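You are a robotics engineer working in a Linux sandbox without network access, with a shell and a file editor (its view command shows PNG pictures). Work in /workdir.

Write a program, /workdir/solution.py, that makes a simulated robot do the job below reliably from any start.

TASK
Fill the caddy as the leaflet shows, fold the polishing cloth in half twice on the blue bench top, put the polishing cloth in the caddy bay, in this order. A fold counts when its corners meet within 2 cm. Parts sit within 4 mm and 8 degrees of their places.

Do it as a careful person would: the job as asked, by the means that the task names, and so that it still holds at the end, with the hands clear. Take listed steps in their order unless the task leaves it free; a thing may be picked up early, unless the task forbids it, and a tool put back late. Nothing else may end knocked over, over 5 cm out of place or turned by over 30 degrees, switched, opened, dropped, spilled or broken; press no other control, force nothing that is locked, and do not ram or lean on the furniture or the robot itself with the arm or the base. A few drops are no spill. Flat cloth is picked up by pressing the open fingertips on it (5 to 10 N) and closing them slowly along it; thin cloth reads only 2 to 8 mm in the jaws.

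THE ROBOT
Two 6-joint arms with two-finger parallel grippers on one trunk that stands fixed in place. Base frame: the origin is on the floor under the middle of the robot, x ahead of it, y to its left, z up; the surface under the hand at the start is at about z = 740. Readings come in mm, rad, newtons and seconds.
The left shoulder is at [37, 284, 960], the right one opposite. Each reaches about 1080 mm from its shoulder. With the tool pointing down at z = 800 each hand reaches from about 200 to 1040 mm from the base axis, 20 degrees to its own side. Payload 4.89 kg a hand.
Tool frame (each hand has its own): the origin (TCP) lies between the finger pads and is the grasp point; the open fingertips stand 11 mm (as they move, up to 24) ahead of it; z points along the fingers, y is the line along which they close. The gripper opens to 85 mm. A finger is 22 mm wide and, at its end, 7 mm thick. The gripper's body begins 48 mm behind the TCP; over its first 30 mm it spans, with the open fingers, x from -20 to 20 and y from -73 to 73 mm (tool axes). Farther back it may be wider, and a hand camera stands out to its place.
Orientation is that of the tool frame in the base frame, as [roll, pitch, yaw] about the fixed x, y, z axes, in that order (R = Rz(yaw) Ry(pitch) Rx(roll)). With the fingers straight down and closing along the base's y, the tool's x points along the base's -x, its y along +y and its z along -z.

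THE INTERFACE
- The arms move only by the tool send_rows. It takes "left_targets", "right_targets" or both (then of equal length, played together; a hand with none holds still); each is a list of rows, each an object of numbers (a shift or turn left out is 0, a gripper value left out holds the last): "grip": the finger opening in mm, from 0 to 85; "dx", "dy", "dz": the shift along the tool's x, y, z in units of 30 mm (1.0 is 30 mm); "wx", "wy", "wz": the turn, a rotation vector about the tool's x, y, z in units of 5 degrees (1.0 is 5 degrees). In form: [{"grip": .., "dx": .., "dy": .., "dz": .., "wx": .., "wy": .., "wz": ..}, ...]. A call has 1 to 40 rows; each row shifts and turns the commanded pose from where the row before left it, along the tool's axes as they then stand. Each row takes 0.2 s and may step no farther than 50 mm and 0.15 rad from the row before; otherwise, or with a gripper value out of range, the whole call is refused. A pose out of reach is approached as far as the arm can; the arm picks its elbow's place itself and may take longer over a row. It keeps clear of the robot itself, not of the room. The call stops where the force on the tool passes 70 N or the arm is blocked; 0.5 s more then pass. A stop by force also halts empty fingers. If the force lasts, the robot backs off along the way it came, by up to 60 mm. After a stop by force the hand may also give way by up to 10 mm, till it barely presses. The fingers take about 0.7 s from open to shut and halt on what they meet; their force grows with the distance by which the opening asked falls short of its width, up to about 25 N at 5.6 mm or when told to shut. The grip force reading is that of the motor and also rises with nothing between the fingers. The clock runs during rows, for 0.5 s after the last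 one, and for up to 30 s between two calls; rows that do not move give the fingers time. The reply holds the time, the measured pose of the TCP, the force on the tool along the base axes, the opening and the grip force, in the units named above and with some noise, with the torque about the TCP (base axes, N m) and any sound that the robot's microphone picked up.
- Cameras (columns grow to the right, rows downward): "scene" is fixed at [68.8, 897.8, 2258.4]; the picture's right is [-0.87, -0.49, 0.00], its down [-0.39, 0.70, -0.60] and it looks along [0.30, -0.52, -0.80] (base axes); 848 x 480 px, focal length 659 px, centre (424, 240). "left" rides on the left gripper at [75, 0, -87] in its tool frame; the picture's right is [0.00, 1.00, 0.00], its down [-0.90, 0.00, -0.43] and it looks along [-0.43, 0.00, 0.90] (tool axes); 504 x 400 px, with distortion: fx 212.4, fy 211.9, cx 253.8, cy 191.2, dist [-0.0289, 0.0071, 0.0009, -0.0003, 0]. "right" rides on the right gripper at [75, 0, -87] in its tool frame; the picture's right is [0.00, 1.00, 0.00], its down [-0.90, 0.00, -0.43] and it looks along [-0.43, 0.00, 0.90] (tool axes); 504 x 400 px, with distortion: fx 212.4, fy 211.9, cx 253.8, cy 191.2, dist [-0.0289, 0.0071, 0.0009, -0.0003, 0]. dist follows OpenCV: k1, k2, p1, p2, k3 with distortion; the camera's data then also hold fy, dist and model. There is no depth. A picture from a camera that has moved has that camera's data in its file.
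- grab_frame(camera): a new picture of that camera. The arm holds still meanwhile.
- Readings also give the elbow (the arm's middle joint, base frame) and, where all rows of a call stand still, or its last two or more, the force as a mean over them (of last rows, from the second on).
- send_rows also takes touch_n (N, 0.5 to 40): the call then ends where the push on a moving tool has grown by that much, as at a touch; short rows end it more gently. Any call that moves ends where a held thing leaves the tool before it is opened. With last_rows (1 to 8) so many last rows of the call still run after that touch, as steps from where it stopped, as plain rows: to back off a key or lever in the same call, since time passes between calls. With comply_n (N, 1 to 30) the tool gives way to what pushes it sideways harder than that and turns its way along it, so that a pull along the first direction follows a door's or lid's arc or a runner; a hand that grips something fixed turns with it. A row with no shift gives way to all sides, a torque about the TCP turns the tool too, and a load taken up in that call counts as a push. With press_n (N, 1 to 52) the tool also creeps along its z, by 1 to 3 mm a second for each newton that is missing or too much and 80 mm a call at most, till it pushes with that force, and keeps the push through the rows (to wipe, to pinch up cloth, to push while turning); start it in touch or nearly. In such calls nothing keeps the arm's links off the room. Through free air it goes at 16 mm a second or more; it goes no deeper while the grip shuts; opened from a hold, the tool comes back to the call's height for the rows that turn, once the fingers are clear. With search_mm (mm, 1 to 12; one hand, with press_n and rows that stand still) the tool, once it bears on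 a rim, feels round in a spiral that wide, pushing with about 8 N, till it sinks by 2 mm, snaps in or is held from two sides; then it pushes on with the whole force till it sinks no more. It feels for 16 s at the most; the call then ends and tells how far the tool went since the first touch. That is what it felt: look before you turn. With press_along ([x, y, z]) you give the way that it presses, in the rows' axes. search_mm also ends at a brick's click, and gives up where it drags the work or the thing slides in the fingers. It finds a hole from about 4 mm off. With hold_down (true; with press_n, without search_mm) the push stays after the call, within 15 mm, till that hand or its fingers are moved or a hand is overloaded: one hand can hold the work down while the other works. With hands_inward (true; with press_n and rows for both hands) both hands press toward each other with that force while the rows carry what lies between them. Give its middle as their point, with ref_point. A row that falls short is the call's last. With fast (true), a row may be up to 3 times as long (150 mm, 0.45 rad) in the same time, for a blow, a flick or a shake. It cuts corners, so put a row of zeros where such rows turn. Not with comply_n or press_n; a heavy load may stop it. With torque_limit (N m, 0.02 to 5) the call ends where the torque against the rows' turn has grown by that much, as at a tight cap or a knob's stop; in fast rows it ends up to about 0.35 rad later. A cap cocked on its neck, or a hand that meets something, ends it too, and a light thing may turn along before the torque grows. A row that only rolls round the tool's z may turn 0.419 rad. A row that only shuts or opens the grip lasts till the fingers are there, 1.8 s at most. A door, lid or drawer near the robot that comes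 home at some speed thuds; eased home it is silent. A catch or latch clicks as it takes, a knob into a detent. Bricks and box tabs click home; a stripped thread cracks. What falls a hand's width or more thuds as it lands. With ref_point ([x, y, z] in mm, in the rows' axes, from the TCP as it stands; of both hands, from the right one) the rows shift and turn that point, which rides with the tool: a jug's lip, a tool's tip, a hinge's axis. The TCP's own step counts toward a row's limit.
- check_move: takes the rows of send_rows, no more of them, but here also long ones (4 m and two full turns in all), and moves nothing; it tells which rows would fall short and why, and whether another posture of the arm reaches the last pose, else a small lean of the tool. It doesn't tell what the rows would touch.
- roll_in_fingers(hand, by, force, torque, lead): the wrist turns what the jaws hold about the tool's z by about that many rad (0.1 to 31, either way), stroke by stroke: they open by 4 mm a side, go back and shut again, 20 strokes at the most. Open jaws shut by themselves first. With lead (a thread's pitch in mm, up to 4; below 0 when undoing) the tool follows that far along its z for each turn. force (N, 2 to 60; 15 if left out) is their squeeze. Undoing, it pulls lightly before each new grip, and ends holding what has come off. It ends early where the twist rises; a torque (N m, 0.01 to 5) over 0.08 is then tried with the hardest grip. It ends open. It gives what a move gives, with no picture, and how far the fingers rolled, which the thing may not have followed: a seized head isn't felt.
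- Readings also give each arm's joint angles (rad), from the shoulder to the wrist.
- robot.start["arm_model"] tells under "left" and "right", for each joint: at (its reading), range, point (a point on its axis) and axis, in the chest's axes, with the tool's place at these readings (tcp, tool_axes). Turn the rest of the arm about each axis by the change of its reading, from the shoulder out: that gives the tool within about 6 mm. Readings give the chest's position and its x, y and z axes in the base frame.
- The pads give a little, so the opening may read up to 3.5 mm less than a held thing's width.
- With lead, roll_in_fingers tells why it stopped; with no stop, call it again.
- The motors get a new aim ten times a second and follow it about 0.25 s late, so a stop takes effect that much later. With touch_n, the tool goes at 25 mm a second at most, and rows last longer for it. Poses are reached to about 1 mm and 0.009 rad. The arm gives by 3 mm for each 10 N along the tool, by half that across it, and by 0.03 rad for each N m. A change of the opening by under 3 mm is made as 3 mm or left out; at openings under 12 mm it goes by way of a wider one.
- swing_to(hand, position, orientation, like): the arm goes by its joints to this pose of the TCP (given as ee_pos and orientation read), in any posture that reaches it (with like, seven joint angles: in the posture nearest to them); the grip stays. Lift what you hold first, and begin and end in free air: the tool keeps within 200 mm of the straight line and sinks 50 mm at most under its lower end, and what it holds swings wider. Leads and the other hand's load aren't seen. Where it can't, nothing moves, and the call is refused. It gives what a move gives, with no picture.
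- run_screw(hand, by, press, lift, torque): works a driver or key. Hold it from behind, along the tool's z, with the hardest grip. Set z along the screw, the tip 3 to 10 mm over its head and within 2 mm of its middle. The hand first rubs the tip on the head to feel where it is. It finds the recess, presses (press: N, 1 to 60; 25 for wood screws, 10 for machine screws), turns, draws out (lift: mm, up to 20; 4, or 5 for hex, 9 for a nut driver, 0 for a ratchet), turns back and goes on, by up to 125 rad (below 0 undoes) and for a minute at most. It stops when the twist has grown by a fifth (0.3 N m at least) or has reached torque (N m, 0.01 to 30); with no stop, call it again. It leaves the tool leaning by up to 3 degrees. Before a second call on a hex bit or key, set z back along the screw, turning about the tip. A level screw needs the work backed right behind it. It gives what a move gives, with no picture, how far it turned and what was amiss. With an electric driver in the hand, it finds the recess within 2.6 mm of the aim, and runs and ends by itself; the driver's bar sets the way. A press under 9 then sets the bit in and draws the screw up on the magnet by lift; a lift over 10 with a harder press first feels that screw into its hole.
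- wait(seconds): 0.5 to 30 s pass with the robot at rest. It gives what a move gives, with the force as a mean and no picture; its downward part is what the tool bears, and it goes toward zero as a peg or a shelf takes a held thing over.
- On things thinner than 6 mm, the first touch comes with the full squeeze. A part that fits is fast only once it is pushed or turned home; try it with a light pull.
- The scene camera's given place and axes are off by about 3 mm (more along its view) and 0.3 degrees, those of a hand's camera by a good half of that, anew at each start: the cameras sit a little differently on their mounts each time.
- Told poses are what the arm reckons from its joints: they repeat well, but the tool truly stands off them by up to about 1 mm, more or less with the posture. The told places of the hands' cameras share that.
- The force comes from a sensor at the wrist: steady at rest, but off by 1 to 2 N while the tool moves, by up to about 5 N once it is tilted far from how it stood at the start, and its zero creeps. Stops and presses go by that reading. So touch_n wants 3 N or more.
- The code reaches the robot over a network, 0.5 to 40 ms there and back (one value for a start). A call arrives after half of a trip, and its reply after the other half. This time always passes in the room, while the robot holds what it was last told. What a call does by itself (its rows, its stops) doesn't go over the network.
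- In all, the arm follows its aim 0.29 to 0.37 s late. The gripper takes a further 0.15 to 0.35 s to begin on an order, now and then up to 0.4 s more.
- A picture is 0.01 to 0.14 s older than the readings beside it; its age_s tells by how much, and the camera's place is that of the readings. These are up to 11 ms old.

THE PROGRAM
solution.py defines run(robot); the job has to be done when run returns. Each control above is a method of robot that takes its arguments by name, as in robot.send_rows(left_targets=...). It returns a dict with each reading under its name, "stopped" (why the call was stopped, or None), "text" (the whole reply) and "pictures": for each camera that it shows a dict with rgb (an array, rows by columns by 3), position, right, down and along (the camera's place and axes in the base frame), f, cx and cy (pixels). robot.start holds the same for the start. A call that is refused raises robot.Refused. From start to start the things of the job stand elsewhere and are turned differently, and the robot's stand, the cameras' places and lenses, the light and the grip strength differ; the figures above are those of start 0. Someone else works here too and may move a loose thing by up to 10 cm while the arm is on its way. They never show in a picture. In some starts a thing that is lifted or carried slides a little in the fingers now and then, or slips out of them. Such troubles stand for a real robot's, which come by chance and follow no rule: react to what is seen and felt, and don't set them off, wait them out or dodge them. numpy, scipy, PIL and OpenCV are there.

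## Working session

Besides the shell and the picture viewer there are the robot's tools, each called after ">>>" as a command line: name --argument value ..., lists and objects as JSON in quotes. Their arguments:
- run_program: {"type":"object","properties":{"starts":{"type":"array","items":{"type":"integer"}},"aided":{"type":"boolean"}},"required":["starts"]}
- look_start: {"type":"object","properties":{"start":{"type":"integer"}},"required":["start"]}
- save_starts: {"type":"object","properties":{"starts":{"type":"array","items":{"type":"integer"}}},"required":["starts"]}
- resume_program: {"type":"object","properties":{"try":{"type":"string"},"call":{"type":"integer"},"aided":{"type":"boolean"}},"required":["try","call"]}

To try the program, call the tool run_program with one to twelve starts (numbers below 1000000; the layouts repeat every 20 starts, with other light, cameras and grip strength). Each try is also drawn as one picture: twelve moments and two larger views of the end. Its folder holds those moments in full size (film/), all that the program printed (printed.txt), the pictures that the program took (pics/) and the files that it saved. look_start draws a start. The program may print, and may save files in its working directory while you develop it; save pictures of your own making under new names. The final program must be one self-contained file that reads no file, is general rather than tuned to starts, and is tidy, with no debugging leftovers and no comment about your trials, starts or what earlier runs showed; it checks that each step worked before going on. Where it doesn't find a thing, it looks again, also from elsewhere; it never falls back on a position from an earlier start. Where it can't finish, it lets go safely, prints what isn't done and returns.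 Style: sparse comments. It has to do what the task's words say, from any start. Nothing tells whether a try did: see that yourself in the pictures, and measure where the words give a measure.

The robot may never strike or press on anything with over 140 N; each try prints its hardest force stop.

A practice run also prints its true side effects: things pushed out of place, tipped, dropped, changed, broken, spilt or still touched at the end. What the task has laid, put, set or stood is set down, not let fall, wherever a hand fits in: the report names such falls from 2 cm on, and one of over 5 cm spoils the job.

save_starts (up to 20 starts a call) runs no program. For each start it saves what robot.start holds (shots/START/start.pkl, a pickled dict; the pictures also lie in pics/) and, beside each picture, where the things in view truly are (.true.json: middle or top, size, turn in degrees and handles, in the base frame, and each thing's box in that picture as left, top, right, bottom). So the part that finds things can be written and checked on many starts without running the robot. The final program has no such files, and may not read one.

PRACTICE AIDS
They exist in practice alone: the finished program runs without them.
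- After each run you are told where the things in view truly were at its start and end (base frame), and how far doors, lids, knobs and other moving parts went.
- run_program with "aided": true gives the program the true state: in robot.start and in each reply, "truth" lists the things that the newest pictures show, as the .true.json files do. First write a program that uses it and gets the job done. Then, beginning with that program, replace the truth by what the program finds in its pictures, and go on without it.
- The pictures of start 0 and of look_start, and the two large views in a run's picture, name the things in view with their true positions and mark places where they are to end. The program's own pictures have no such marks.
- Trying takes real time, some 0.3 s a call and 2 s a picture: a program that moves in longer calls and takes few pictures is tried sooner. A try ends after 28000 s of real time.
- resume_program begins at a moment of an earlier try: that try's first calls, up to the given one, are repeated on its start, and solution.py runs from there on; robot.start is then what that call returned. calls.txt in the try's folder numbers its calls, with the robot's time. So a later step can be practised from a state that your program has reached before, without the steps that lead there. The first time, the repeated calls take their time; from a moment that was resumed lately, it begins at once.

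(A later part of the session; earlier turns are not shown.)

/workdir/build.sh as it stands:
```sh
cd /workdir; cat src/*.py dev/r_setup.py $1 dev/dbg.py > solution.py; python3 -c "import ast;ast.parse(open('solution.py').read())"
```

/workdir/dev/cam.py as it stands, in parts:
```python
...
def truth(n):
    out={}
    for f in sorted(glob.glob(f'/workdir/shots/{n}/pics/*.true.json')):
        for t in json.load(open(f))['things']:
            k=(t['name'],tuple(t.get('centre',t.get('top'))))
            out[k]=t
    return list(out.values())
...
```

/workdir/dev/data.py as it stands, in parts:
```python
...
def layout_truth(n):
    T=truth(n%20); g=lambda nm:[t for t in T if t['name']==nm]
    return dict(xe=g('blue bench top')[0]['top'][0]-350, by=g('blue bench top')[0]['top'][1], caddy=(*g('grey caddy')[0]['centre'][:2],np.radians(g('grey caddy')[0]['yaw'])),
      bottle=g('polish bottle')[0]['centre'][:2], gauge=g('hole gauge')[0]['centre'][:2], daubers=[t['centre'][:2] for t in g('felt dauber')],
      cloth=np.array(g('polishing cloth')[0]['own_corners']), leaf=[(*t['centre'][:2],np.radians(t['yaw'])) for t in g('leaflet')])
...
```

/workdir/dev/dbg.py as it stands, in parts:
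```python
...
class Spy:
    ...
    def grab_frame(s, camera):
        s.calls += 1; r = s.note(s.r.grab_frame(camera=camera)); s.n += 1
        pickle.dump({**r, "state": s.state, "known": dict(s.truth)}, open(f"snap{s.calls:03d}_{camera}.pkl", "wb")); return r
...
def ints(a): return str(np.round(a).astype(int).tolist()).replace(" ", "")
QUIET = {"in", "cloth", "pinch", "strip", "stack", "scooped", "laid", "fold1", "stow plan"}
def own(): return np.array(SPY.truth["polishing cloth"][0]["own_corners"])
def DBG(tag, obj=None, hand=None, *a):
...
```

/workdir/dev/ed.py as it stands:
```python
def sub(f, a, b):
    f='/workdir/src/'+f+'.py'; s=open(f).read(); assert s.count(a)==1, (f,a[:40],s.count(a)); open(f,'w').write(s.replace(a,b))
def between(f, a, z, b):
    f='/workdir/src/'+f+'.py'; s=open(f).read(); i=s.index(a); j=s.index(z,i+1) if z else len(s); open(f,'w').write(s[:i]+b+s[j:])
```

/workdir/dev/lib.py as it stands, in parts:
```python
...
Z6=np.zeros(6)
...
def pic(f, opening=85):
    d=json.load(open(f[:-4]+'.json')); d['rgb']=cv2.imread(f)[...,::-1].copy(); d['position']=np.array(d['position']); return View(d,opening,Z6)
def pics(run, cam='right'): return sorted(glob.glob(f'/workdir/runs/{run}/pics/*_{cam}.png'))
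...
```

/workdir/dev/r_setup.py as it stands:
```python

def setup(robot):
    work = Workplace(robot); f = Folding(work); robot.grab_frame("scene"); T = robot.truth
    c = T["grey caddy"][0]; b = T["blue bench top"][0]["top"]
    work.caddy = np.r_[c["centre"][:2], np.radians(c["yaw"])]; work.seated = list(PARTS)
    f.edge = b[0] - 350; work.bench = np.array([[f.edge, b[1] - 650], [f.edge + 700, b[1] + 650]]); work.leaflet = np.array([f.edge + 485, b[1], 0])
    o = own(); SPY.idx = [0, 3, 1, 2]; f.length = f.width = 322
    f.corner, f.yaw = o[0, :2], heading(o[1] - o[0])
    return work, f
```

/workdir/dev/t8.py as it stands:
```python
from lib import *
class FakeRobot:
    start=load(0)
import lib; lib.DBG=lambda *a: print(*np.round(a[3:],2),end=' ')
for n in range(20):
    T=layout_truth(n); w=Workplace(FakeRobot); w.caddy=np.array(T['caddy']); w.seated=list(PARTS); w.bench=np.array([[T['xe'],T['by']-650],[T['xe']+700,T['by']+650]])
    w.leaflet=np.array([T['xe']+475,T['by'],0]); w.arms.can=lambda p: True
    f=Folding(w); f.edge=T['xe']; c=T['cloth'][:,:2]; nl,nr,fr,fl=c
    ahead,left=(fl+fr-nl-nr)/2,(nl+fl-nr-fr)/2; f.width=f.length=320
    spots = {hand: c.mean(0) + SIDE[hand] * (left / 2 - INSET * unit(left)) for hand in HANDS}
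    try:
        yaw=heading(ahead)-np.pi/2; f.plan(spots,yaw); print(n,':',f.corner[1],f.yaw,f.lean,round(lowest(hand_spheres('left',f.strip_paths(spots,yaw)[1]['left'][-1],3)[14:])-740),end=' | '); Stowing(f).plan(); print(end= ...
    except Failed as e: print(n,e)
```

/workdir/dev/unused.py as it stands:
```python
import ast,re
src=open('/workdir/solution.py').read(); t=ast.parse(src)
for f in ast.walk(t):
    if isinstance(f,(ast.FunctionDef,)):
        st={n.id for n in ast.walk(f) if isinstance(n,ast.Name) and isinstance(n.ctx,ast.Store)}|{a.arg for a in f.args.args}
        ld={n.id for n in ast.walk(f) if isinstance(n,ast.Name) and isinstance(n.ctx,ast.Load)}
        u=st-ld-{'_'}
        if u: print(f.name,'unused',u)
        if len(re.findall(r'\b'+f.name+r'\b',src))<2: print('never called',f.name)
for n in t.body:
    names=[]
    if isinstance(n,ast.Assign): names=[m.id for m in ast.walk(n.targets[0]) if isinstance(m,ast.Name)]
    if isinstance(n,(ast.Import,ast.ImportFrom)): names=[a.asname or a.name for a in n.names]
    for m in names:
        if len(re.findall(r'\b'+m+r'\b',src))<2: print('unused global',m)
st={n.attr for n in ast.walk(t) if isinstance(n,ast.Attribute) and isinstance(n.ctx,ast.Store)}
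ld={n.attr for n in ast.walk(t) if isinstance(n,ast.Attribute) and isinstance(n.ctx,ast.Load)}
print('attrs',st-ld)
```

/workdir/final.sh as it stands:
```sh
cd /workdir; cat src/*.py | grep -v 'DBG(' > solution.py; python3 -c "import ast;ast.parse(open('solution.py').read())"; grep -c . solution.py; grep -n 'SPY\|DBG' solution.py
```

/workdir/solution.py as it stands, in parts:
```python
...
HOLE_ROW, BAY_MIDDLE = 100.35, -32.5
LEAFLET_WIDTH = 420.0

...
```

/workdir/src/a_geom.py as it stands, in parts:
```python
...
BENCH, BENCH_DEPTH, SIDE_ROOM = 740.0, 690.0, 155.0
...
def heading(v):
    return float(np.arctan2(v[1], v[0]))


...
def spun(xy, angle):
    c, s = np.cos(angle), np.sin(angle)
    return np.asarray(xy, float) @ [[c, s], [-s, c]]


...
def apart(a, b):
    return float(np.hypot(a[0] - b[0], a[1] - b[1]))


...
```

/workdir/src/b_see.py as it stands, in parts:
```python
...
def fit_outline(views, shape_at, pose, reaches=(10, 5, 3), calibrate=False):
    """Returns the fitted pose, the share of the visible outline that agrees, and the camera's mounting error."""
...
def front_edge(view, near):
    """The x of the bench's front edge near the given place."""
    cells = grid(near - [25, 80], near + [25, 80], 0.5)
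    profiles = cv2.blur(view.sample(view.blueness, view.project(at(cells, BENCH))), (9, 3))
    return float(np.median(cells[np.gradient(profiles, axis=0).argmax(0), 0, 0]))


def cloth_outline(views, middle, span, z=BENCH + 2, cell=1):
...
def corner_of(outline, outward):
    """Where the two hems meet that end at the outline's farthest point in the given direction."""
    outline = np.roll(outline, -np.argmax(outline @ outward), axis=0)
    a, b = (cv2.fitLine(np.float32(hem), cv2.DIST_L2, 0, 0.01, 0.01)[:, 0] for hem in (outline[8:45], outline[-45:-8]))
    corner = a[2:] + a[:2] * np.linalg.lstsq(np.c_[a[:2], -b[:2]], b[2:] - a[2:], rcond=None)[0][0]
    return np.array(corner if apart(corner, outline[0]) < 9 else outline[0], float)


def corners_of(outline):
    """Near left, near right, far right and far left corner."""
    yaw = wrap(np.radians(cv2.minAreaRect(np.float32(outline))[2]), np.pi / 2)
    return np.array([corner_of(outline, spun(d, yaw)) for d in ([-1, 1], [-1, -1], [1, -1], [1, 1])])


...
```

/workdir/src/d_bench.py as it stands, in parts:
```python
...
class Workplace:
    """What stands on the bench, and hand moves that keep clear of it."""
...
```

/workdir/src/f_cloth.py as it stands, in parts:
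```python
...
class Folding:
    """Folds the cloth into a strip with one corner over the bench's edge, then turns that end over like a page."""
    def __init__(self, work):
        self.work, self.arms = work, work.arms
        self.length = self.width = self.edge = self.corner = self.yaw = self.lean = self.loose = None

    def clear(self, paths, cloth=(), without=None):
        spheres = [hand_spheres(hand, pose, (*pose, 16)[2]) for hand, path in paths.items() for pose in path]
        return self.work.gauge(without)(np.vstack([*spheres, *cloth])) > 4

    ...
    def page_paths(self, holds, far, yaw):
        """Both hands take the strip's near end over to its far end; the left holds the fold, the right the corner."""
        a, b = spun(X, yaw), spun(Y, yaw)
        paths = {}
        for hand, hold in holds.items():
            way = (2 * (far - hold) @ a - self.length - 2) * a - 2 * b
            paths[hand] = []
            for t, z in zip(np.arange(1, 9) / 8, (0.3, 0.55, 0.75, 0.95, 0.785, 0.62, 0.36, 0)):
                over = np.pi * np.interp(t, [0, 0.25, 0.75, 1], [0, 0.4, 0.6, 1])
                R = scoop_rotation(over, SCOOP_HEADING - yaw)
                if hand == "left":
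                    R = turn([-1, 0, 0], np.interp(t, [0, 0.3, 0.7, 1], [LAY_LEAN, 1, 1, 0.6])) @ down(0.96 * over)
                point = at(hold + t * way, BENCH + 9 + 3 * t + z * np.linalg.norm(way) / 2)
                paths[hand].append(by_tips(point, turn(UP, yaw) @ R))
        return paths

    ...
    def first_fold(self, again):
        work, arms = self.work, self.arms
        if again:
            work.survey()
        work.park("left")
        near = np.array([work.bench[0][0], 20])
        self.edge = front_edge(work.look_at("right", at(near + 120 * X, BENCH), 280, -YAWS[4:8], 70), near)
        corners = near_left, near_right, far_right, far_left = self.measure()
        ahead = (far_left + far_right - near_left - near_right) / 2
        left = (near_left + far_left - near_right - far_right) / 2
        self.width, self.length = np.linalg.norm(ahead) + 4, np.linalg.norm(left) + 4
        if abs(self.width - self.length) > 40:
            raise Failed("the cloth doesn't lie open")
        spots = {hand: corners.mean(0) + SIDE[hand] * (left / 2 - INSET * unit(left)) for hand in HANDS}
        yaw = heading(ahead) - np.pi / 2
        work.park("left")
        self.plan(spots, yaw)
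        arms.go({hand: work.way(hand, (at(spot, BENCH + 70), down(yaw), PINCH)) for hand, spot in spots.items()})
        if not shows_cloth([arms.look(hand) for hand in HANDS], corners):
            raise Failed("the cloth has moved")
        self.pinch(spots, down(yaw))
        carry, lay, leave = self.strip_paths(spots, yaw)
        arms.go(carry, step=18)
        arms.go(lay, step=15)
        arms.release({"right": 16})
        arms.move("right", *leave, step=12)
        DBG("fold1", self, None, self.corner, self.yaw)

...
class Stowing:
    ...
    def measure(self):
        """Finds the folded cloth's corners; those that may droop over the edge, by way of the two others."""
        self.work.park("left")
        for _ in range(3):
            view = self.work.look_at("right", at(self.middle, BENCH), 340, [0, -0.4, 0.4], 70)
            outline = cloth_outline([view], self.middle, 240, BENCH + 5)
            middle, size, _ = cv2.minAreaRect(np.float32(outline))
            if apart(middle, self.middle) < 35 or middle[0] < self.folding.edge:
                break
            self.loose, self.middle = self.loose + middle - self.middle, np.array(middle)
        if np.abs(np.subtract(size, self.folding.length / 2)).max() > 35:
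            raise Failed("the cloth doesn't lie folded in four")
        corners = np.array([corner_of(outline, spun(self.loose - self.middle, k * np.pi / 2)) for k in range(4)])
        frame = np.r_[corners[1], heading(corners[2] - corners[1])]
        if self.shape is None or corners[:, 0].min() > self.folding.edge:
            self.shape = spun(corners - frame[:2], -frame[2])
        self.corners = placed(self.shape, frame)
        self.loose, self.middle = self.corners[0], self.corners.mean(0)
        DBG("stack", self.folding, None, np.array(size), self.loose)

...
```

View /workdir/v/s.png

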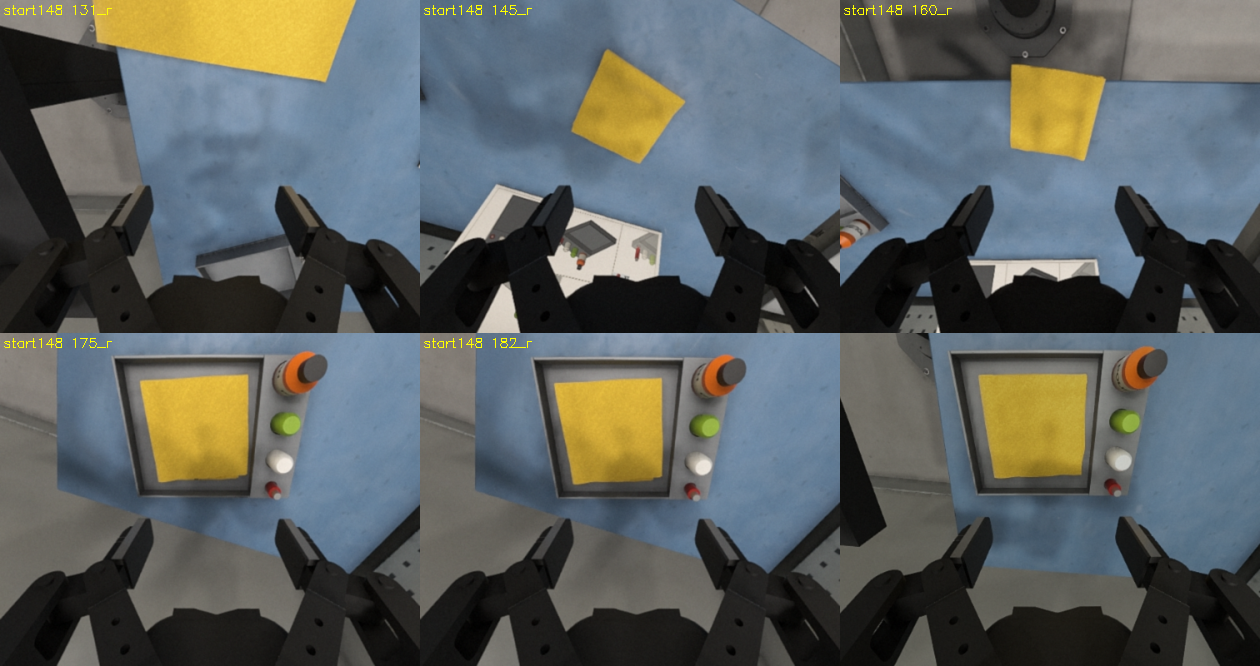

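>>> resume_program --try "061_start148" --call 102 --aided true

```text
start 148: the program ran to its end; ended at 346 s after 40 calls; force stops 0; side effects: none; picture: runs/062_start148/film.png
truly, at the start (base frame, mm): grey caddy middle [576.0, -442.0, 755.0], turned -69.0 degrees; polish bottle middle [716.0, -252.0, 789.0], turned 86.0 degrees; felt dauber middle [700.0, 315.0, 772.0], turned -60.0 degrees; felt dauber middle [559.0, 281.0, 772.0], turned 124.0 degrees; hole gauge middle [565.0, -236.0, 771.0], turned -13.0 degrees; polishing cloth middle [545.0, 56.0, 741.0], its own corners [[452.0, 261.0, 741.0], [343.0, -38.0, 741.0], [638.0, -144.0, 741.0], [748.0, 149.0, 742.0]], 99% lying open; blue bench top top [670.0, 0.0, 740.0], turned 90.0 degrees; caddy bay top [545.0, -454.0, 744.0], turned 111.0 degrees; leaflet middle [898.0, 59.0, 873.0], turned -88.0 degrees
truly, at the end (base frame, mm): grey caddy middle [576.0, -442.0, 755.0], turned -70.0 degrees; polish bottle middle [644.0, -335.0, 793.0], turned 137.0 degrees; felt dauber middle [664.0, -387.0, 776.0], turned -128.0 degrees; felt dauber middle [682.0, -438.0, 776.0], turned 129.0 degrees; hole gauge middle [699.0, -484.0, 775.0], turned -8.0 degrees; polishing cloth middle [551.0, -450.0, 748.0], its own corners [[649.0, -487.0, 747.0], [646.0, -491.0, 747.0], [645.0, -490.0, 745.0], [646.0, -489.0, 749.0]], 27% lying open; blue bench top top [670.0, 0.0, 740.0], turned 90.0 degrees; caddy bay top [546.0, -454.0, 744.0], turned 110.0 degrees
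[1] fold1 [295.  29.] -0.15 near [1,2] far [-1,3] hem [0,1,-7]
len 317.8002517305485 315.67071451118176
[3] strip 320.00 [6,-1] [-4,0] [2,1] 
[7] scooped 26 o2.9 jaw [[2,-1,-33],[2,1,-31]]
[9] laid far moved [-3,-5] o2.9 jaw [[7,0,-34],[0,0,-30]]
[11] fold2  a[6,1,1,-1] b[0,0,-1,1] z[4,6,3,1] S 7 top 756.0
[14] stack [160,159] [0,2] a[6,1,1,-1] b[0,0,-1,1] z[4,6,3,1] S 7 top 756.0
[17] stow plan 0.79 0.38 69.00 1 
[27] stack [163,161] [-4,2] a[-2,-3,-2,2] b[-6,-1,-1,1] z[-8,-4,-9,-12] S 9 top 756.0
[30] scooped4 30 o4.4 jaw [[4,0,-42],[0,-2,-41],[2,1,-35],[5,2,-31]]
[34] hang [ 4.2  1.6 -0. ] 0.06 
[40] bay [-86.5 -78.3] [81.  86.6] a[3,0,1,-1] b[4,2,0,0] z[7,9,7,5] S 5 top 761.0
```

```bash
cd /workdir && cat > dev/r_peek.py <<'E'

def run(robot):
    QUIET.clear()
    for c in ("scene", "right", "left"): robot.grab_frame(c)
    work = Workplace(robot); f = Folding(work); SPY.idx = [0, 3, 1, 2]
    T = robot.truth["polishing cloth"][0]; f.yaw = heading(own()[:, :2].mean(0) - T["centre"][:2]) + np.pi / 4
    DBG("now", f, None, ints(own())); DBG("scooped4", f)
E
sh build.sh dev/r_peek.py
```

```text
(no output)
```

>>> resume_program --try "061_start148" --call 115 --aided true

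```text
start 148: the program ran to its end; ended at 270 s after 3 calls; force stops 0; side effects: none; picture: runs/063_start148/film.png
truly, at the start (base frame, mm): grey caddy middle [576.0, -442.0, 755.0], turned -69.0 degrees; polish bottle middle [716.0, -252.0, 789.0], turned 86.0 degrees; felt dauber middle [700.0, 315.0, 772.0], turned -60.0 degrees; felt dauber middle [559.0, 281.0, 772.0], turned 124.0 degrees; hole gauge middle [565.0, -236.0, 771.0], turned -13.0 degrees; polishing cloth middle [545.0, 56.0, 741.0], its own corners [[452.0, 261.0, 741.0], [343.0, -38.0, 741.0], [638.0, -144.0, 741.0], [748.0, 149.0, 742.0]], 99% lying open; blue bench top top [670.0, 0.0, 740.0], turned 90.0 degrees; caddy bay top [545.0, -454.0, 744.0], turned 111.0 degrees; leaflet middle [898.0, 59.0, 873.0], turned -88.0 degrees
truly, at the end (base frame, mm): grey caddy middle [576.0, -442.0, 755.0], turned -70.0 degrees; polishing cloth middle [545.0, 57.0, 744.0], its own corners [[618.0, -26.0, 743.0], [603.0, -28.0, 743.0], [602.0, -25.0, 741.0], [616.0, -24.0, 745.0]], 26% lying open; blue bench top top [670.0, 0.0, 740.0], turned 90.0 degrees; caddy bay top [546.0, -454.0, 744.0], turned 110.0 degrees; leaflet middle [898.0, 59.0, 873.0], turned -88.0 degrees
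[3] now [[618,-26,743],[603,-28,743],[602,-25,741],[616,-24,745]] a[15,13,1,-1] b[2,4,-1,1] z[3,5,3,1] S 16 top 759.0
[3] scooped4  o85.2 jaw [[-25,-121,226],[-24,-118,224],[-11,-117,226],[-11,-113,228]]
```

>>> resume_program --try "061_start148" --call 131 --aided true

```text
start 148: the program ran to its end; ended at 317 s after 3 calls; force stops 0; side effects: pk cloth is still touched; picture: runs/064_start148/film.png
truly, at the start (base frame, mm): grey caddy middle [576.0, -442.0, 755.0], turned -69.0 degrees; polish bottle middle [716.0, -252.0, 789.0], turned 86.0 degrees; felt dauber middle [700.0, 315.0, 772.0], turned -60.0 degrees; felt dauber middle [559.0, 281.0, 772.0], turned 124.0 degrees; hole gauge middle [565.0, -236.0, 771.0], turned -13.0 degrees; polishing cloth middle [545.0, 56.0, 741.0], its own corners [[452.0, 261.0, 741.0], [343.0, -38.0, 741.0], [638.0, -144.0, 741.0], [748.0, 149.0, 742.0]], 99% lying open; blue bench top top [670.0, 0.0, 740.0], turned 90.0 degrees; caddy bay top [545.0, -454.0, 744.0], turned 111.0 degrees; leaflet middle [898.0, 59.0, 873.0], turned -88.0 degrees
truly, at the end (base frame, mm): grey caddy middle [576.0, -442.0, 755.0], turned -70.0 degrees; polish bottle middle [644.0, -335.0, 793.0], turned 137.0 degrees; felt dauber middle [664.0, -387.0, 776.0], turned -128.0 degrees; felt dauber middle [682.0, -438.0, 776.0], turned 129.0 degrees; hole gauge middle [699.0, -484.0, 775.0], turned -8.0 degrees; polishing cloth middle [359.0, 122.0, 745.0], its own corners [[295.0, 65.0, 781.0], [292.0, 77.0, 771.0], [295.0, 78.0, 765.0], [294.0, 66.0, 784.0]], 24% lying open; blue bench top top [670.0, 0.0, 740.0], turned 90.0 degrees; caddy bay top [546.0, -454.0, 744.0], turned 110.0 degrees
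[3] now [[295,65,781],[292,77,771],[295,78,765],[294,66,784]] a[12,11,1,-1] b[3,2,-1,1] z[41,44,31,25] S 22 top 784.0
[3] scooped4  o5.6 jaw [[4,0,-44],[2,-2,-46],[-6,1,-31],[-5,2,-25]]
```

```bash
cd /workdir && cat dev/lib.py; for s in 059_start135 061_start150 061_start154; do ls runs/$s/pics | grep png | tr '\n' ' ' | sed 's/.png//g; s/_left/l/g; s/_right/r/g'; echo; done
```

```text
import glob
from data import *
np.set_printoptions(precision=2,suppress=True,linewidth=200)
exec(''.join(open(f).read() for f in sorted(glob.glob('/workdir/src/[a-y]_*.py'))))
Z6=np.zeros(6)
def paint(v):
    im=v.picture['rgb'].copy()//3
    for k,c in dict(blue=(0,0,160),grey=(110,110,110),white=(255,255,255),red=(255,0,0),orange=(255,128,0),yellow=(200,200,0),green=(0,255,0)).items(): im[v.masks[k]]=c
    im[~v.clear]//=2
    return im
import json
def pic(f, opening=85):
    d=json.load(open(f[:-4]+'.json')); d['rgb']=cv2.imread(f)[...,::-1].copy(); d['position']=np.array(d['position']); return View(d,opening,Z6)
def pics(run, cam='right'): return sorted(glob.glob(f'/workdir/runs/{run}/pics/*_{cam}.png'))
def pose(s,h='right'): return np.array(s[h+'_ee_pos']),Rotation.from_euler('xyz',s[h+'_orientation']).as_matrix()
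000l 000r 000_scene 002l 003r 006l 007r 011r 013r 016r 018r 020r 026r 034r 038l 040l 053r 055r 061r 067r 070r 072r 077r 083r 085r 087r 092r 098r 100r 104l 107l 112l 113r 128r 142r 144r 148l 157r 164r 171r 
000l 000r 000_scene 002l 003r 006l 007r 011r 013r 016r 018r 020r 026r 034r 038l 040l 053r 055r 060r 066r 070l 073l 084r 086r 091r 099r 101r 103r 108r 117r 119r 123l 125l 130l 131r 146r 160r 162r 166l 175r 182r 189r 
000l 000r 000_scene 002l 003r 006l 007r 011r 013r 016r 018r 021r 026r 034r 038l 041l 053r 055r 061r 068r 072l 074l 086r 088r 093r 099r 101r 103r 108r 114r 116r 120l 123l 128l 129r 145r 158r 161r 165l 173r 181r 187r 
```

```bash
cd /workdir/dev && cat > t13.py <<'E'
from lib import *
import sys
res={148:(15.5,7.8),150:(11,5),154:(11,-.8),135:(9.3,5.2)}
for n,(al,ac) in {141:(1,7.4),151:(1.7,6.8),156:(0,4.2),143:(-1.2,1.6),144:(0,3.2),145:(-1.7,-1.5),158:(1.5,3.7),120:(1.5,4.2),132:(-2.6,-2.6),139:(3.1,3.9),126:(0.6,2.4),137:(1.3,5.9),122:(-1.5,3.5),127:(4,5.8),129:(-1.5,2.7),133:(0,5.5)}.items(): res[n]=((al+ac)/1.414,(ac-al)/1.414)
def replay(n):
    run=glob.glob(f'/workdir/runs/0[56][91]_start{n}')[0].split('/')[-1]; T=layout_truth(n%20)
    R=pics(run); L=pics(run,'left')
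    views=[pic(f) for f in R[3:6]]
    c,_,_=fit_outline(views[:1],caddy_shape,np.array(T['caddy']))
    c,ag,mount=fit_outline(views,caddy_shape,c,(10,5,3,3),calibrate=True)
    mid=T['cloth'][:,:2].mean(0)
    found=[corners_of(cloth_outline([pic(f)],mid,330)) for f in L[-4:-2]]
    nl,nr,fr,fl=np.mean(found,0); length=np.linalg.norm(nl+fl-nr-fr)/2+4
    k=[i for i,f in enumerate(R) if f.split('/')[-1]>L[-2].split('/')[-1]][1]
    return run,R,k,mount,length,T,views,c
if __name__=='__main__':
  for n in sorted(res,key=lambda n:-res[n][0]):
    run,R,k,mount,length,T,views,c=replay(n)
    v=pic(R[k]); out=[]
    for m in (Z6,mount):
        v.mount=m; middle=v.picture['position'][:2]+170*Y
        o=cloth_outline([v],middle,230,BENCH+3); near,far=(corner_of(o,spun(d,-.15)) for d in ([-1,-1],[1,-1])); out.append((near,far,front_edge(v,np.array([T['xe'],near[1]-110]))-T['xe']))
    print(n,np.round(res[n]),'len %.1f'%length,'mount',np.round(mount,1),'far',np.round(out[1][1],1),'dfar',np.round(out[1][1]-out[0][1],1),'seen len %.1f'%apart(*out[1][:2]),'edge',out[0][2],out[1][2])
E
python3 t13.py
```

```text
148 [16.  8.] len 317.0 mount [-1.8  0.5 -1.1  1.7  1.   2.1] far [609.5 -17.1] dfar [-1.2 -0.1] seen len 314.8 edge 5.0 2.0
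150 [11  5] len 317.1 mount [ 3.6  1.2 -3.1  1.6 -2.8  1.5] far [655.2 -19.4] dfar [5.8 0.9] seen len 309.2 edge -2.0 1.0
154 [11. -1.] len 315.5 mount [-0.   0.3  0.5  0.7 -1.7 -2.7] far [604.8 -21.7] dfar [ 0.5 -0.9] seen len 312.1 edge 0.0 1.0
135 [9. 5.] len 315.4 mount [ 0.8  0.6  0.   0.6 -1.2  0.7] far [659.4 -20. ] dfar [ 1.5 -1. ] seen len 314.3 edge 1.0 2.0
127 [7. 1.] len 316.7 mount [-0.2 -0.6  0.9 -0.1  1.9 -4.7] far [710.2   7. ] dfar [-0.6 -0.2] seen len 315.4 edge 0.5 0.5
151 [6. 4.] len 316.4 mount [2.6 0.8 0.6 2.8 0.2 0.8] far [605.9 -20.3] dfar [ 2.1 -2. ] seen len 312.2 edge -2.5 0.0
141 [6. 5.] len 318.4 mount [ 1.   0.8 -0.8 -0.8 -3.2  4. ] far [706.4 -17.4] dfar [2.3 0.5] seen len 311.9 edge 0.0 1.0
137 [5. 3.] len 318.0 mount [ 1.5  1.2 -1.1 -0.1  0.5  1.2] far [554.3 -49.2] dfar [ 1.9 -1.2] seen len 314.4 edge 1.5 2.5
139 [5. 1.] len 318.2 mount [ 0.1  0.7 -1.4  1.3 -2.4 -0.1] far [663.6  61.3] dfar [2.1 0.7] seen len 316.9 edge 2.5 2.5
120 [4. 2.] len 315.7 mount [ 0.3  1.1  1.8  0.6 -0.7 -0.4] far [707.7 -17.1] dfar [-0.2 -2. ] seen len 313.8 edge 0.5 1.5
133 [4. 4.] len 317.7 mount [-1.   2.1  0.8  0.8 -3.1  1.5] far [658.6 -17.4] dfar [ 0.1 -2.1] seen len 314.7 edge 3.0 2.5
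158 [4. 2.] len 316.5 mount [-1.3  2.3  0.2  0.2 -1.2 -1.3] far [607.6 -19.9] dfar [-0.3 -2. ] seen len 315.0 edge 2.5 1.5
156 [3. 3.] len 316.8 mount [ 0.1 -0.4  0.3  4.6 -2.3 -5.2] far [605.6 -19.6] dfar [ 1.6 -2.1] seen len 311.1 edge -0.5 1.0
144 [2. 2.] len 319.2 mount [ 1.5  1.9 -1.2  1.4  2.4 -0.8] far [603.4 -20.5] dfar [ 1.9 -2. ] seen len 312.8 edge -0.5 -0.5
126 [2. 1.] len 320.2 mount [0.8 2.8 0.7 1.3 1.6 2.2] far [552.6 -50.4] dfar [ 0.5 -3.1] seen len 314.0 edge 0.5 0.5
122 [1. 4.] len 320.7 mount [-1.1  0.5 -0.2 -1.3 -1.1  1.9] far [761.7 -42.8] dfar [-0.5  0.7] seen len 318.3 edge 2.5 1.5
129 [1. 3.] len 318.9 mount [ 0.4 -0.4 -0.9 -0.6 -4.2  3. ] far [606.5 -15.7] dfar [1.8 1.1] seen len 315.2 edge -1.0 0.5
143 [0. 2.] len 319.9 mount [-0.8 -0.6 -1.   0.4 -2.8 -6. ] far [709.8 -44.5] dfar [1.5 0. ] seen len 313.7 edge 1.5 1.5
145 [-2.  0.] len 318.6 mount [-0.1 -1.4  2.8  1.1  0.4 -1.3] far [609.4 -16. ] dfar [-1.9 -0. ] seen len 314.9 edge 0.0 1.5
132 [-4.  0.] len 320.6 mount [ 0.5  0.2 -1.5  1.2  0.4  2. ] far [551.2 -23. ] dfar [1.  0.8] seen len 313.4 edge 0.5 0.0
```

```bash
cd /workdir && python3 - <<'E'
exec(open('dev/ed.py').read())
sub('a_geom','LEAFLET_WIDTH = 420.0','LEAFLET_WIDTH, CLOTH = 420.0, 319.0')
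sub('f_cloth','self.length = self.width = self.edge =','self.edge =')
sub('f_cloth','''        self.width, self.length = np.linalg.norm(ahead) + 4, np.linalg.norm(left) + 4
        if abs(self.width - self.length) > 40:
''','''        if np.abs(np.linalg.norm([ahead, left], axis=1) - CLOTH).max() > 40:
''')
sub('f_cloth','- self.length - 2) * a - 2 * b','- self.length - 5.5) * a - 3 * b')
f='/workdir/src/f_cloth.py'; s=open(f).read()
for k in ('self.folding.length','self.length','self.width'): s=s.replace(k,'CLOTH')
open(f,'w').write(s)
E
sh final.sh; python3 dev/unused.py; grep -n CLOTH solution.py; cd dev && python3 t8.py | tr ';' '\n' | awk '{print $8,$9}' | sort | uniq -c; cd ..; cp solution.py sol_v4.py
```

```text
1086
page_paths unused {'self'}
attrs set()
30:LEAFLET_WIDTH, CLOTH = 420.0, 319.0
1023:        goal = self.corner + CLOTH / 2 * a + (CLOTH / 2 - 212) * b
1039:            way = (2 * (far - hold) @ a - CLOTH - 5.5) * a - 3 * b
1060:            page = self.page_paths(holds, self.corner + CLOTH * spun(X, self.yaw), self.yaw)
1109:        if np.abs(np.linalg.norm([ahead, left], axis=1) - CLOTH).max() > 40:
1127:        middle = self.corner + CLOTH / 2 * spun(X, self.yaw)
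1133:            if abs(apart(near, far) - CLOTH) > 30:
1135:            scoop = Scoop(far - CLOTH * spun(X, yaw), self.edge)
1169:        if np.abs(np.subtract(size, CLOTH / 2)).max() > 35:
      1  
     20 0.79 0.38
```

>>> run_program --starts '[168,170,174,175,172,165,167,163,179,162]'

```text
start 168: the program ran to its end; ended at 437 s after 196 calls; force stops 0; side effects: none; picture: runs/065_start168/film.png
truly, at the start (base frame, mm): grey caddy middle [576.0, -442.0, 755.0], turned -69.0 degrees; polish bottle middle [716.0, -252.0, 789.0], turned 86.0 degrees; felt dauber middle [700.0, 315.0, 772.0], turned -60.0 degrees; felt dauber middle [559.0, 281.0, 772.0], turned 124.0 degrees; hole gauge middle [565.0, -236.0, 771.0], turned -13.0 degrees; polishing cloth middle [545.0, 56.0, 741.0], its own corners [[452.0, 261.0, 741.0], [343.0, -38.0, 741.0], [638.0, -144.0, 741.0], [748.0, 149.0, 742.0]], 99% lying open; blue bench top top [670.0, 0.0, 740.0], turned 90.0 degrees; caddy bay top [545.0, -454.0, 744.0], turned 111.0 degrees; leaflet middle [898.0, 59.0, 873.0], turned -88.0 degrees
truly, at the end (base frame, mm): grey caddy middle [576.0, -442.0, 755.0], turned -69.0 degrees; polish bottle middle [644.0, -335.0, 793.0], turned 11.0 degrees; felt dauber middle [663.0, -389.0, 776.0], turned -126.0 degrees; felt dauber middle [682.0, -439.0, 776.0], turned 129.0 degrees; hole gauge middle [699.0, -486.0, 775.0], turned -9.0 degrees; polishing cloth middle [551.0, -458.0, 748.0], its own corners [[653.0, -486.0, 748.0], [647.0, -491.0, 747.0], [646.0, -495.0, 745.0], [651.0, -487.0, 750.0]], 27% lying open; blue bench top top [670.0, 0.0, 740.0], turned 90.0 degrees; caddy bay top [545.0, -454.0, 744.0], turned 111.0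 degrees
trouble: stopped in row 4 (right hand): the held thing left the tool; the commanded pose is now the measured one
trouble: stopped in row 7 (right hand): the held thing left the tool; the commanded pose is now the measured one
trouble: stopped in row 5 (right hand): the held thing left the tool; the commanded pose is now the measured one

start 170: the program ran to its end; ended at 387 s after 151 calls; force stops 0; side effects: none; picture: runs/065_start170/film.png
truly, at the start (base frame, mm): grey caddy middle [582.0, -380.0, 755.0], turned -29.0 degrees; polish bottle middle [780.0, -424.0, 789.0], turned -14.0 degrees; felt dauber middle [636.0, 333.0, 772.0], turned 163.0 degrees; felt dauber middle [789.0, 241.0, 772.0], turned -28.0 degrees; hole gauge middle [770.0, -254.0, 771.0], turned -159.0 degrees; polishing cloth middle [587.0, 38.0, 741.0], its own corners [[486.0, 239.0, 741.0], [388.0, -64.0, 741.0], [688.0, -158.0, 741.0], [786.0, 139.0, 742.0]], 99% lying open; blue bench top top [720.0, -50.0, 740.0], turned 90.0 degrees; caddy bay top [566.0, -409.0, 744.0], turned 151.0 degrees
truly, at the end (base frame, mm): grey caddy middle [582.0, -380.0, 755.0], turned -29.0 degrees; polish bottle middle [561.0, -253.0, 793.0], turned -103.0 degrees; felt dauber middle [612.0, -281.0, 776.0], turned 135.0 degrees; polishing cloth middle [574.0, -398.0, 747.0], its own corners [[672.0, -364.0, 748.0], [674.0, -367.0, 747.0], [673.0, -367.0, 745.0], [668.0, -368.0, 752.0]], 27% lying open; blue bench top top [720.0, -50.0, 740.0], turned 90.0 degrees; caddy bay top [566.0, -409.0, 744.0], turned 151.0 degrees

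start 174: the program ran to its end; ended at 358 s after 151 calls; force stops 0; side effects: none; picture: runs/065_start174/film.png
truly, at the start (base frame, mm): grey caddy middle [552.0, -279.0, 755.0], turned 4.0 degrees; polish bottle middle [737.0, -206.0, 789.0], turned 61.0 degrees; felt dauber middle [769.0, 299.0, 772.0], turned 84.0 degrees; felt dauber middle [635.0, 317.0, 772.0], turned 51.0 degrees; hole gauge middle [706.0, -339.0, 771.0], turned 4.0 degrees; polishing cloth middle [575.0, 49.0, 741.0], its own corners [[453.0, 238.0, 741.0], [388.0, -73.0, 741.0], [696.0, -135.0, 741.0], [762.0, 171.0, 742.0]], 99% lying open; blue bench top top [670.0, 0.0, 740.0], turned 90.0 degrees; caddy bay top [555.0, -312.0, 744.0], turned -176.0 degrees; leaflet middle [889.0, -26.0, 873.0], turned -87.0 degrees
truly, at the end (base frame, mm): grey caddy middle [552.0, -279.0, 755.0], turned 4.0 degrees; polish bottle middle [467.0, -185.0, 793.0], turned -9.0 degrees; felt dauber middle [525.0, -180.0, 776.0], turned 88.0 degrees; felt dauber middle [579.0, -177.0, 776.0], turned 56.0 degrees; hole gauge middle [628.0, -173.0, 775.0], turned 8.0 degrees; polishing cloth middle [554.0, -309.0, 747.0], its own corners [[613.0, -224.0, 748.0], [615.0, -223.0, 747.0], [615.0, -223.0, 745.0], [614.0, -228.0, 752.0]], 26% lying open; blue bench top top [670.0, 0.0, 740.0], turned 90.0 degrees; caddy bay top [555.0, -312.0, 744.0], turned -176.0 degrees

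start 175: the program ran to its end; ended at 364 s after 151 calls; force stops 0; side effects: none; picture: runs/065_start175/film.png
truly, at the start (base frame, mm): grey caddy middle [553.0, -351.0, 755.0], turned -168.0 degrees; polish bottle middle [747.0, -467.0, 789.0], turned 37.0 degrees; felt dauber middle [650.0, 376.0, 772.0], turned 98.0 degrees; felt dauber middle [632.0, 256.0, 772.0], turned -25.0 degrees; hole gauge middle [739.0, -238.0, 771.0], turned -180.0 degrees; polishing cloth middle [652.0, 11.0, 741.0], its own corners [[532.0, 201.0, 741.0], [464.0, -109.0, 741.0], [772.0, -174.0, 741.0], [840.0, 131.0, 742.0]], 100% lying open; blue bench top top [720.0, -50.0, 740.0], turned 90.0 degrees; caddy bay top [546.0, -320.0, 744.0], turned 12.0 degrees; leaflet middle [951.0, -53.0, 873.0], turned -91.0 degrees
truly, at the end (base frame, mm): grey caddy middle [553.0, -351.0, 755.0], turned -168.0 degrees; polish bottle middle [651.0, -433.0, 793.0], turned 5.0 degrees; felt dauber middle [594.0, -445.0, 776.0], turned 112.0 degrees; felt dauber middle [542.0, -457.0, 776.0], turned -13.0 degrees; hole gauge middle [494.0, -468.0, 775.0], turned 178.0 degrees; polishing cloth middle [549.0, -328.0, 747.0], its own corners [[497.0, -418.0, 748.0], [497.0, -418.0, 747.0], [498.0, -417.0, 745.0], [496.0, -412.0, 750.0]], 26% lying open; blue bench top top [720.0, -50.0, 740.0], turned 90.0 degrees; caddy bay top [546.0, -320.0, 744.0], turned 12.0 degrees

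start 172: the program ran to its end; ended at 390 s after 154 calls; force stops 0; side effects: none; picture: runs/065_start172/film.png
truly, at the start (base frame, mm): grey caddy middle [505.0, -255.0, 755.0], turned -19.0 degrees; polish bottle middle [760.0, -222.0, 789.0], turned 37.0 degrees; felt dauber middle [748.0, 405.0, 772.0], turned 113.0 degrees; felt dauber middle [432.0, 440.0, 772.0], turned 121.0 degrees; hole gauge middle [693.0, -194.0, 771.0], turned 157.0 degrees; polishing cloth middle [508.0, 136.0, 741.0], its own corners [[351.0, 296.0, 741.0], [351.0, -22.0, 741.0], [665.0, -20.0, 741.0], [667.0, 293.0, 742.0]], 97% lying open; blue bench top top [620.0, 50.0, 740.0], turned 90.0 degrees; caddy bay top [494.0, -285.0, 744.0], turned 161.0 degrees; leaflet middle [859.0, 50.0, 873.0], turned -90.0 degrees
truly, at the end (base frame, mm): grey caddy middle [505.0, -255.0, 755.0], turned -20.0 degrees; polish bottle middle [466.0, -134.0, 793.0], turned 92.0 degrees; felt dauber middle [521.0, -153.0, 776.0], turned 94.0 degrees; felt dauber middle [571.0, -171.0, 776.0], turned 102.0 degrees; hole gauge middle [618.0, -188.0, 775.0], turned 152.0 degrees; polishing cloth middle [499.0, -279.0, 747.0], its own corners [[591.0, -230.0, 748.0], [591.0, -230.0, 747.0], [589.0, -232.0, 745.0], [589.0, -234.0, 750.0]], 26% lying open; blue bench top top [620.0, 50.0, 740.0], turned 90.0 degrees; caddy bay top [495.0, -285.0, 744.0], turned 160.0 degrees

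start 165: the program ran to its end; ended at 327 s after 139 calls; force stops 0; side effects: none; picture: runs/065_start165/film.png
truly, at the start (base frame, mm): grey caddy middle [507.0, -255.0, 755.0], turned -118.0 degrees; polish bottle middle [736.0, -309.0, 789.0], turned -70.0 degrees; felt dauber middle [390.0, 270.0, 772.0], turned 126.0 degrees; felt dauber middle [551.0, 357.0, 772.0], turned 50.0 degrees; hole gauge middle [710.0, -168.0, 771.0], turned 57.0 degrees; polishing cloth middle [575.0, 99.0, 741.0], its own corners [[453.0, 288.0, 741.0], [388.0, -23.0, 741.0], [696.0, -85.0, 741.0], [762.0, 221.0, 742.0]], 99% lying open; blue bench top top [670.0, 50.0, 740.0], turned 90.0 degrees; caddy bay top [478.0, -240.0, 744.0], turned 62.0 degrees; leaflet middle [901.0, -15.0, 873.0], turned -89.0 degrees
truly, at the end (base frame, mm): grey caddy middle [507.0, -255.0, 755.0], turned -118.0 degrees; polish bottle middle [632.0, -234.0, 793.0], turned -83.0 degrees; felt dauber middle [605.0, -284.0, 776.0], turned 128.0 degrees; felt dauber middle [580.0, -332.0, 776.0], turned 127.0 degrees; polishing cloth middle [483.0, -243.0, 747.0], its own corners [[519.0, -341.0, 748.0], [519.0, -342.0, 746.0], [522.0, -339.0, 745.0], [512.0, -339.0, 751.0]], 27% lying open; caddy bay top [478.0, -240.0, 744.0], turned 62.0 degrees

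start 167: the program ran to its end; ended at 379 s after 155 calls; force stops 0; side effects: none; picture: runs/065_start167/film.png
truly, at the start (base frame, mm): grey caddy middle [599.0, -231.0, 755.0], turned -62.0 degrees; polish bottle middle [901.0, -98.0, 789.0], turned 137.0 degrees; felt dauber middle [763.0, 364.0, 772.0], turned -79.0 degrees; felt dauber middle [840.0, 361.0, 772.0], turned -126.0 degrees; hole gauge middle [797.0, -82.0, 771.0], turned -82.0 degrees; polishing cloth middle [644.0, 174.0, 741.0], its own corners [[528.0, 367.0, 741.0], [454.0, 58.0, 741.0], [759.0, -14.0, 741.0], [835.0, 290.0, 742.0]], 99% lying open; blue bench top top [770.0, 100.0, 740.0], turned 90.0 degrees; caddy bay top [570.0, -247.0, 744.0], turned 118.0 degrees
truly, at the end (base frame, mm): grey caddy middle [599.0, -232.0, 755.0], turned -62.0 degrees; polish bottle middle [652.0, -115.0, 793.0], turned 150.0 degrees; felt dauber middle [679.0, -166.0, 776.0], turned -142.0 degrees; felt dauber middle [703.0, -215.0, 776.0], turned 172.0 degrees; hole gauge middle [727.0, -260.0, 775.0], turned -85.0 degrees; polishing cloth middle [573.0, -243.0, 747.0], its own corners [[676.0, -262.0, 748.0], [675.0, -264.0, 747.0], [676.0, -265.0, 745.0], [672.0, -266.0, 750.0]], 26% lying open; blue bench top top [770.0, 100.0, 740.0], turned 90.0 degrees; caddy bay top [570.0, -247.0, 744.0], turned 118.0 degrees

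start 163: the program ran to its end; ended at 367 s after 151 calls; force stops 0; side effects: none; picture: runs/065_start163/film.png
truly, at the start (base frame, mm): grey caddy middle [636.0, -294.0, 755.0], turned 22.0 degrees; polish bottle middle [883.0, -221.0, 789.0], turned -125.0 degrees; felt dauber middle [652.0, 457.0, 772.0], turned 155.0 degrees; felt dauber middle [817.0, 297.0, 772.0], turned -178.0 degrees; hole gauge middle [827.0, -65.0, 771.0], turned -159.0 degrees; polishing cloth middle [628.0, 109.0, 741.0], its own corners [[510.0, 301.0, 741.0], [439.0, -10.0, 741.0], [746.0, -78.0, 741.0], [817.0, 227.0, 742.0]], 99% lying open; blue bench top top [770.0, 50.0, 740.0], turned 90.0 degrees; caddy bay top [649.0, -324.0, 744.0], turned -158.0 degrees; leaflet middle [1009.0, 50.0, 873.0], turned -90.0 degrees
truly, at the end (base frame, mm): grey caddy middle [636.0, -293.0, 755.0], turned 22.0 degrees; polish bottle middle [526.0, -230.0, 793.0], turned 168.0 degrees; felt dauber middle [580.0, -207.0, 776.0], turned -173.0 degrees; felt dauber middle [629.0, -187.0, 776.0], turned -132.0 degrees; hole gauge middle [677.0, -169.0, 775.0], turned -106.0 degrees; polishing cloth middle [648.0, -317.0, 747.0], its own corners [[682.0, -220.0, 748.0], [684.0, -219.0, 746.0], [686.0, -221.0, 745.0], [684.0, -225.0, 753.0]], 27% lying open; blue bench top top [770.0, 50.0, 740.0], turned 90.0 degrees; caddy bay top [649.0, -324.0, 744.0], turned -158.0 degrees

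start 179: the program ran to its end; ended at 384 s after 163 calls; force stops 0; side effects: none; picture: runs/065_start179/film.png
truly, at the start (base frame, mm): grey caddy middle [564.0, -167.0, 755.0], turned -99.0 degrees; polish bottle middle [844.0, -149.0, 789.0], turned -124.0 degrees; felt dauber middle [785.0, 316.0, 772.0], turned -121.0 degrees; felt dauber middle [568.0, 418.0, 772.0], turned 7.0 degrees; hole gauge middle [760.0, -97.0, 771.0], turned -125.0 degrees; polishing cloth middle [566.0, 143.0, 741.0], its own corners [[446.0, 333.0, 741.0], [379.0, 22.0, 741.0], [686.0, -42.0, 741.0], [754.0, 263.0, 742.0]], 99% lying open; blue bench top top [720.0, 100.0, 740.0], turned 90.0 degrees; caddy bay top [532.0, -162.0, 744.0], turned 81.0 degrees
truly, at the end (base frame, mm): grey caddy middle [564.0, -167.0, 755.0], turned -99.0 degrees; polish bottle middle [675.0, -104.0, 793.0], turned -132.0 degrees; felt dauber middle [666.0, -162.0, 776.0], turned -40.0 degrees; felt dauber middle [658.0, -215.0, 776.0], turned 89.0 degrees; hole gauge middle [651.0, -264.0, 775.0], turned -42.0 degrees; polishing cloth middle [541.0, -162.0, 747.0], its own corners [[600.0, -247.0, 748.0], [603.0, -247.0, 746.0], [605.0, -243.0, 745.0], [595.0, -242.0, 750.0]], 26% lying open; blue bench top top [720.0, 100.0, 740.0], turned 90.0 degrees; caddy bay top [532.0, -162.0, 744.0], turned 81.0 degrees
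trouble: the white dauber isn't where it was seen

start 162: the program ran to its end; ended at 378 s after 152 calls; force stops 0; side effects: none; picture: runs/065_start162/film.png
truly, at the start (base frame, mm): grey caddy middle [754.0, -399.0, 755.0], turned 88.0 degrees; polish bottle middle [827.0, -137.0, 789.0], turned 21.0 degrees; felt dauber middle [794.0, 311.0, 772.0], turned 8.0 degrees; felt dauber middle [867.0, 311.0, 772.0], turned 19.0 degrees; hole gauge middle [715.0, -220.0, 771.0], turned -31.0 degrees; polishing cloth middle [750.0, 79.0, 741.0], its own corners [[620.0, 263.0, 741.0], [569.0, -51.0, 741.0], [879.0, -100.0, 741.0], [932.0, 209.0, 742.0]], 99% lying open; blue bench top top [820.0, 50.0, 740.0], turned 90.0 degrees; caddy bay top [786.0, -401.0, 744.0], turned -92.0 degrees
truly, at the end (base frame, mm): grey caddy middle [754.0, -399.0, 755.0], turned 88.0 degrees; polish bottle middle [651.0, -473.0, 793.0], turned 49.0 degrees; felt dauber middle [652.0, -416.0, 776.0], turned 96.0 degrees; felt dauber middle [654.0, -362.0, 776.0], turned 108.0 degrees; hole gauge middle [656.0, -313.0, 775.0], turned -33.0 degrees; polishing cloth middle [780.0, -402.0, 747.0], its own corners [[704.0, -331.0, 748.0], [708.0, -323.0, 747.0], [707.0, -327.0, 745.0], [711.0, -330.0, 750.0]], 27% lying open; blue bench top top [820.0, 50.0, 740.0], turned 90.0 degrees; caddy bay top [786.0, -401.0, 744.0], turned -92.0 degrees
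```

```bash
cd /workdir; ls runs/065_start179/pics | grep png | tr '\n' ' ' | sed 's/.png//g; s/_left/l/g; s/_right/r/g'; python3 - <<'E'
import cv2,glob,numpy as np
fs=[sorted(glob.glob(f'/workdir/runs/065_start{n}/pics/*.png'))[-1] for n in (170,165)]
al=sorted(glob.glob('/workdir/runs/065_start179/pics/*.png')); fs+=[f for f in al if '065'<=f.split('/')[-1][:3]<='088'][:10]
ims=[]
for f in fs:
    im=cv2.resize(cv2.imread(f),(330,262),interpolation=cv2.INTER_AREA); cv2.putText(im,f.split('/')[-3][4:]+' '+f.split('/')[-1][:5],(3,14),0,0.45,(0,255,255),1); ims.append(im)
while len(ims)%4: ims.append(ims[0]*0)
cv2.imwrite('/workdir/v/s.png',np.vstack([np.hstack(ims[i:i+4]) for i in range(0,len(ims),4)]))
E
```

```text
000l 000r 000_scene 002l 003r 006l 007r 011r 014r 017r 019r 021r 026r 033r 037l 039l 052r 054r 059r 065r 068r 072r 075l 076r 078l 079r 083l 085l 097r 099r 104r 110r 112r 115r 119r 125r 128r 131l 134l 138l 139r 155r 168r 171r 175l 183r 190r 197r 
```

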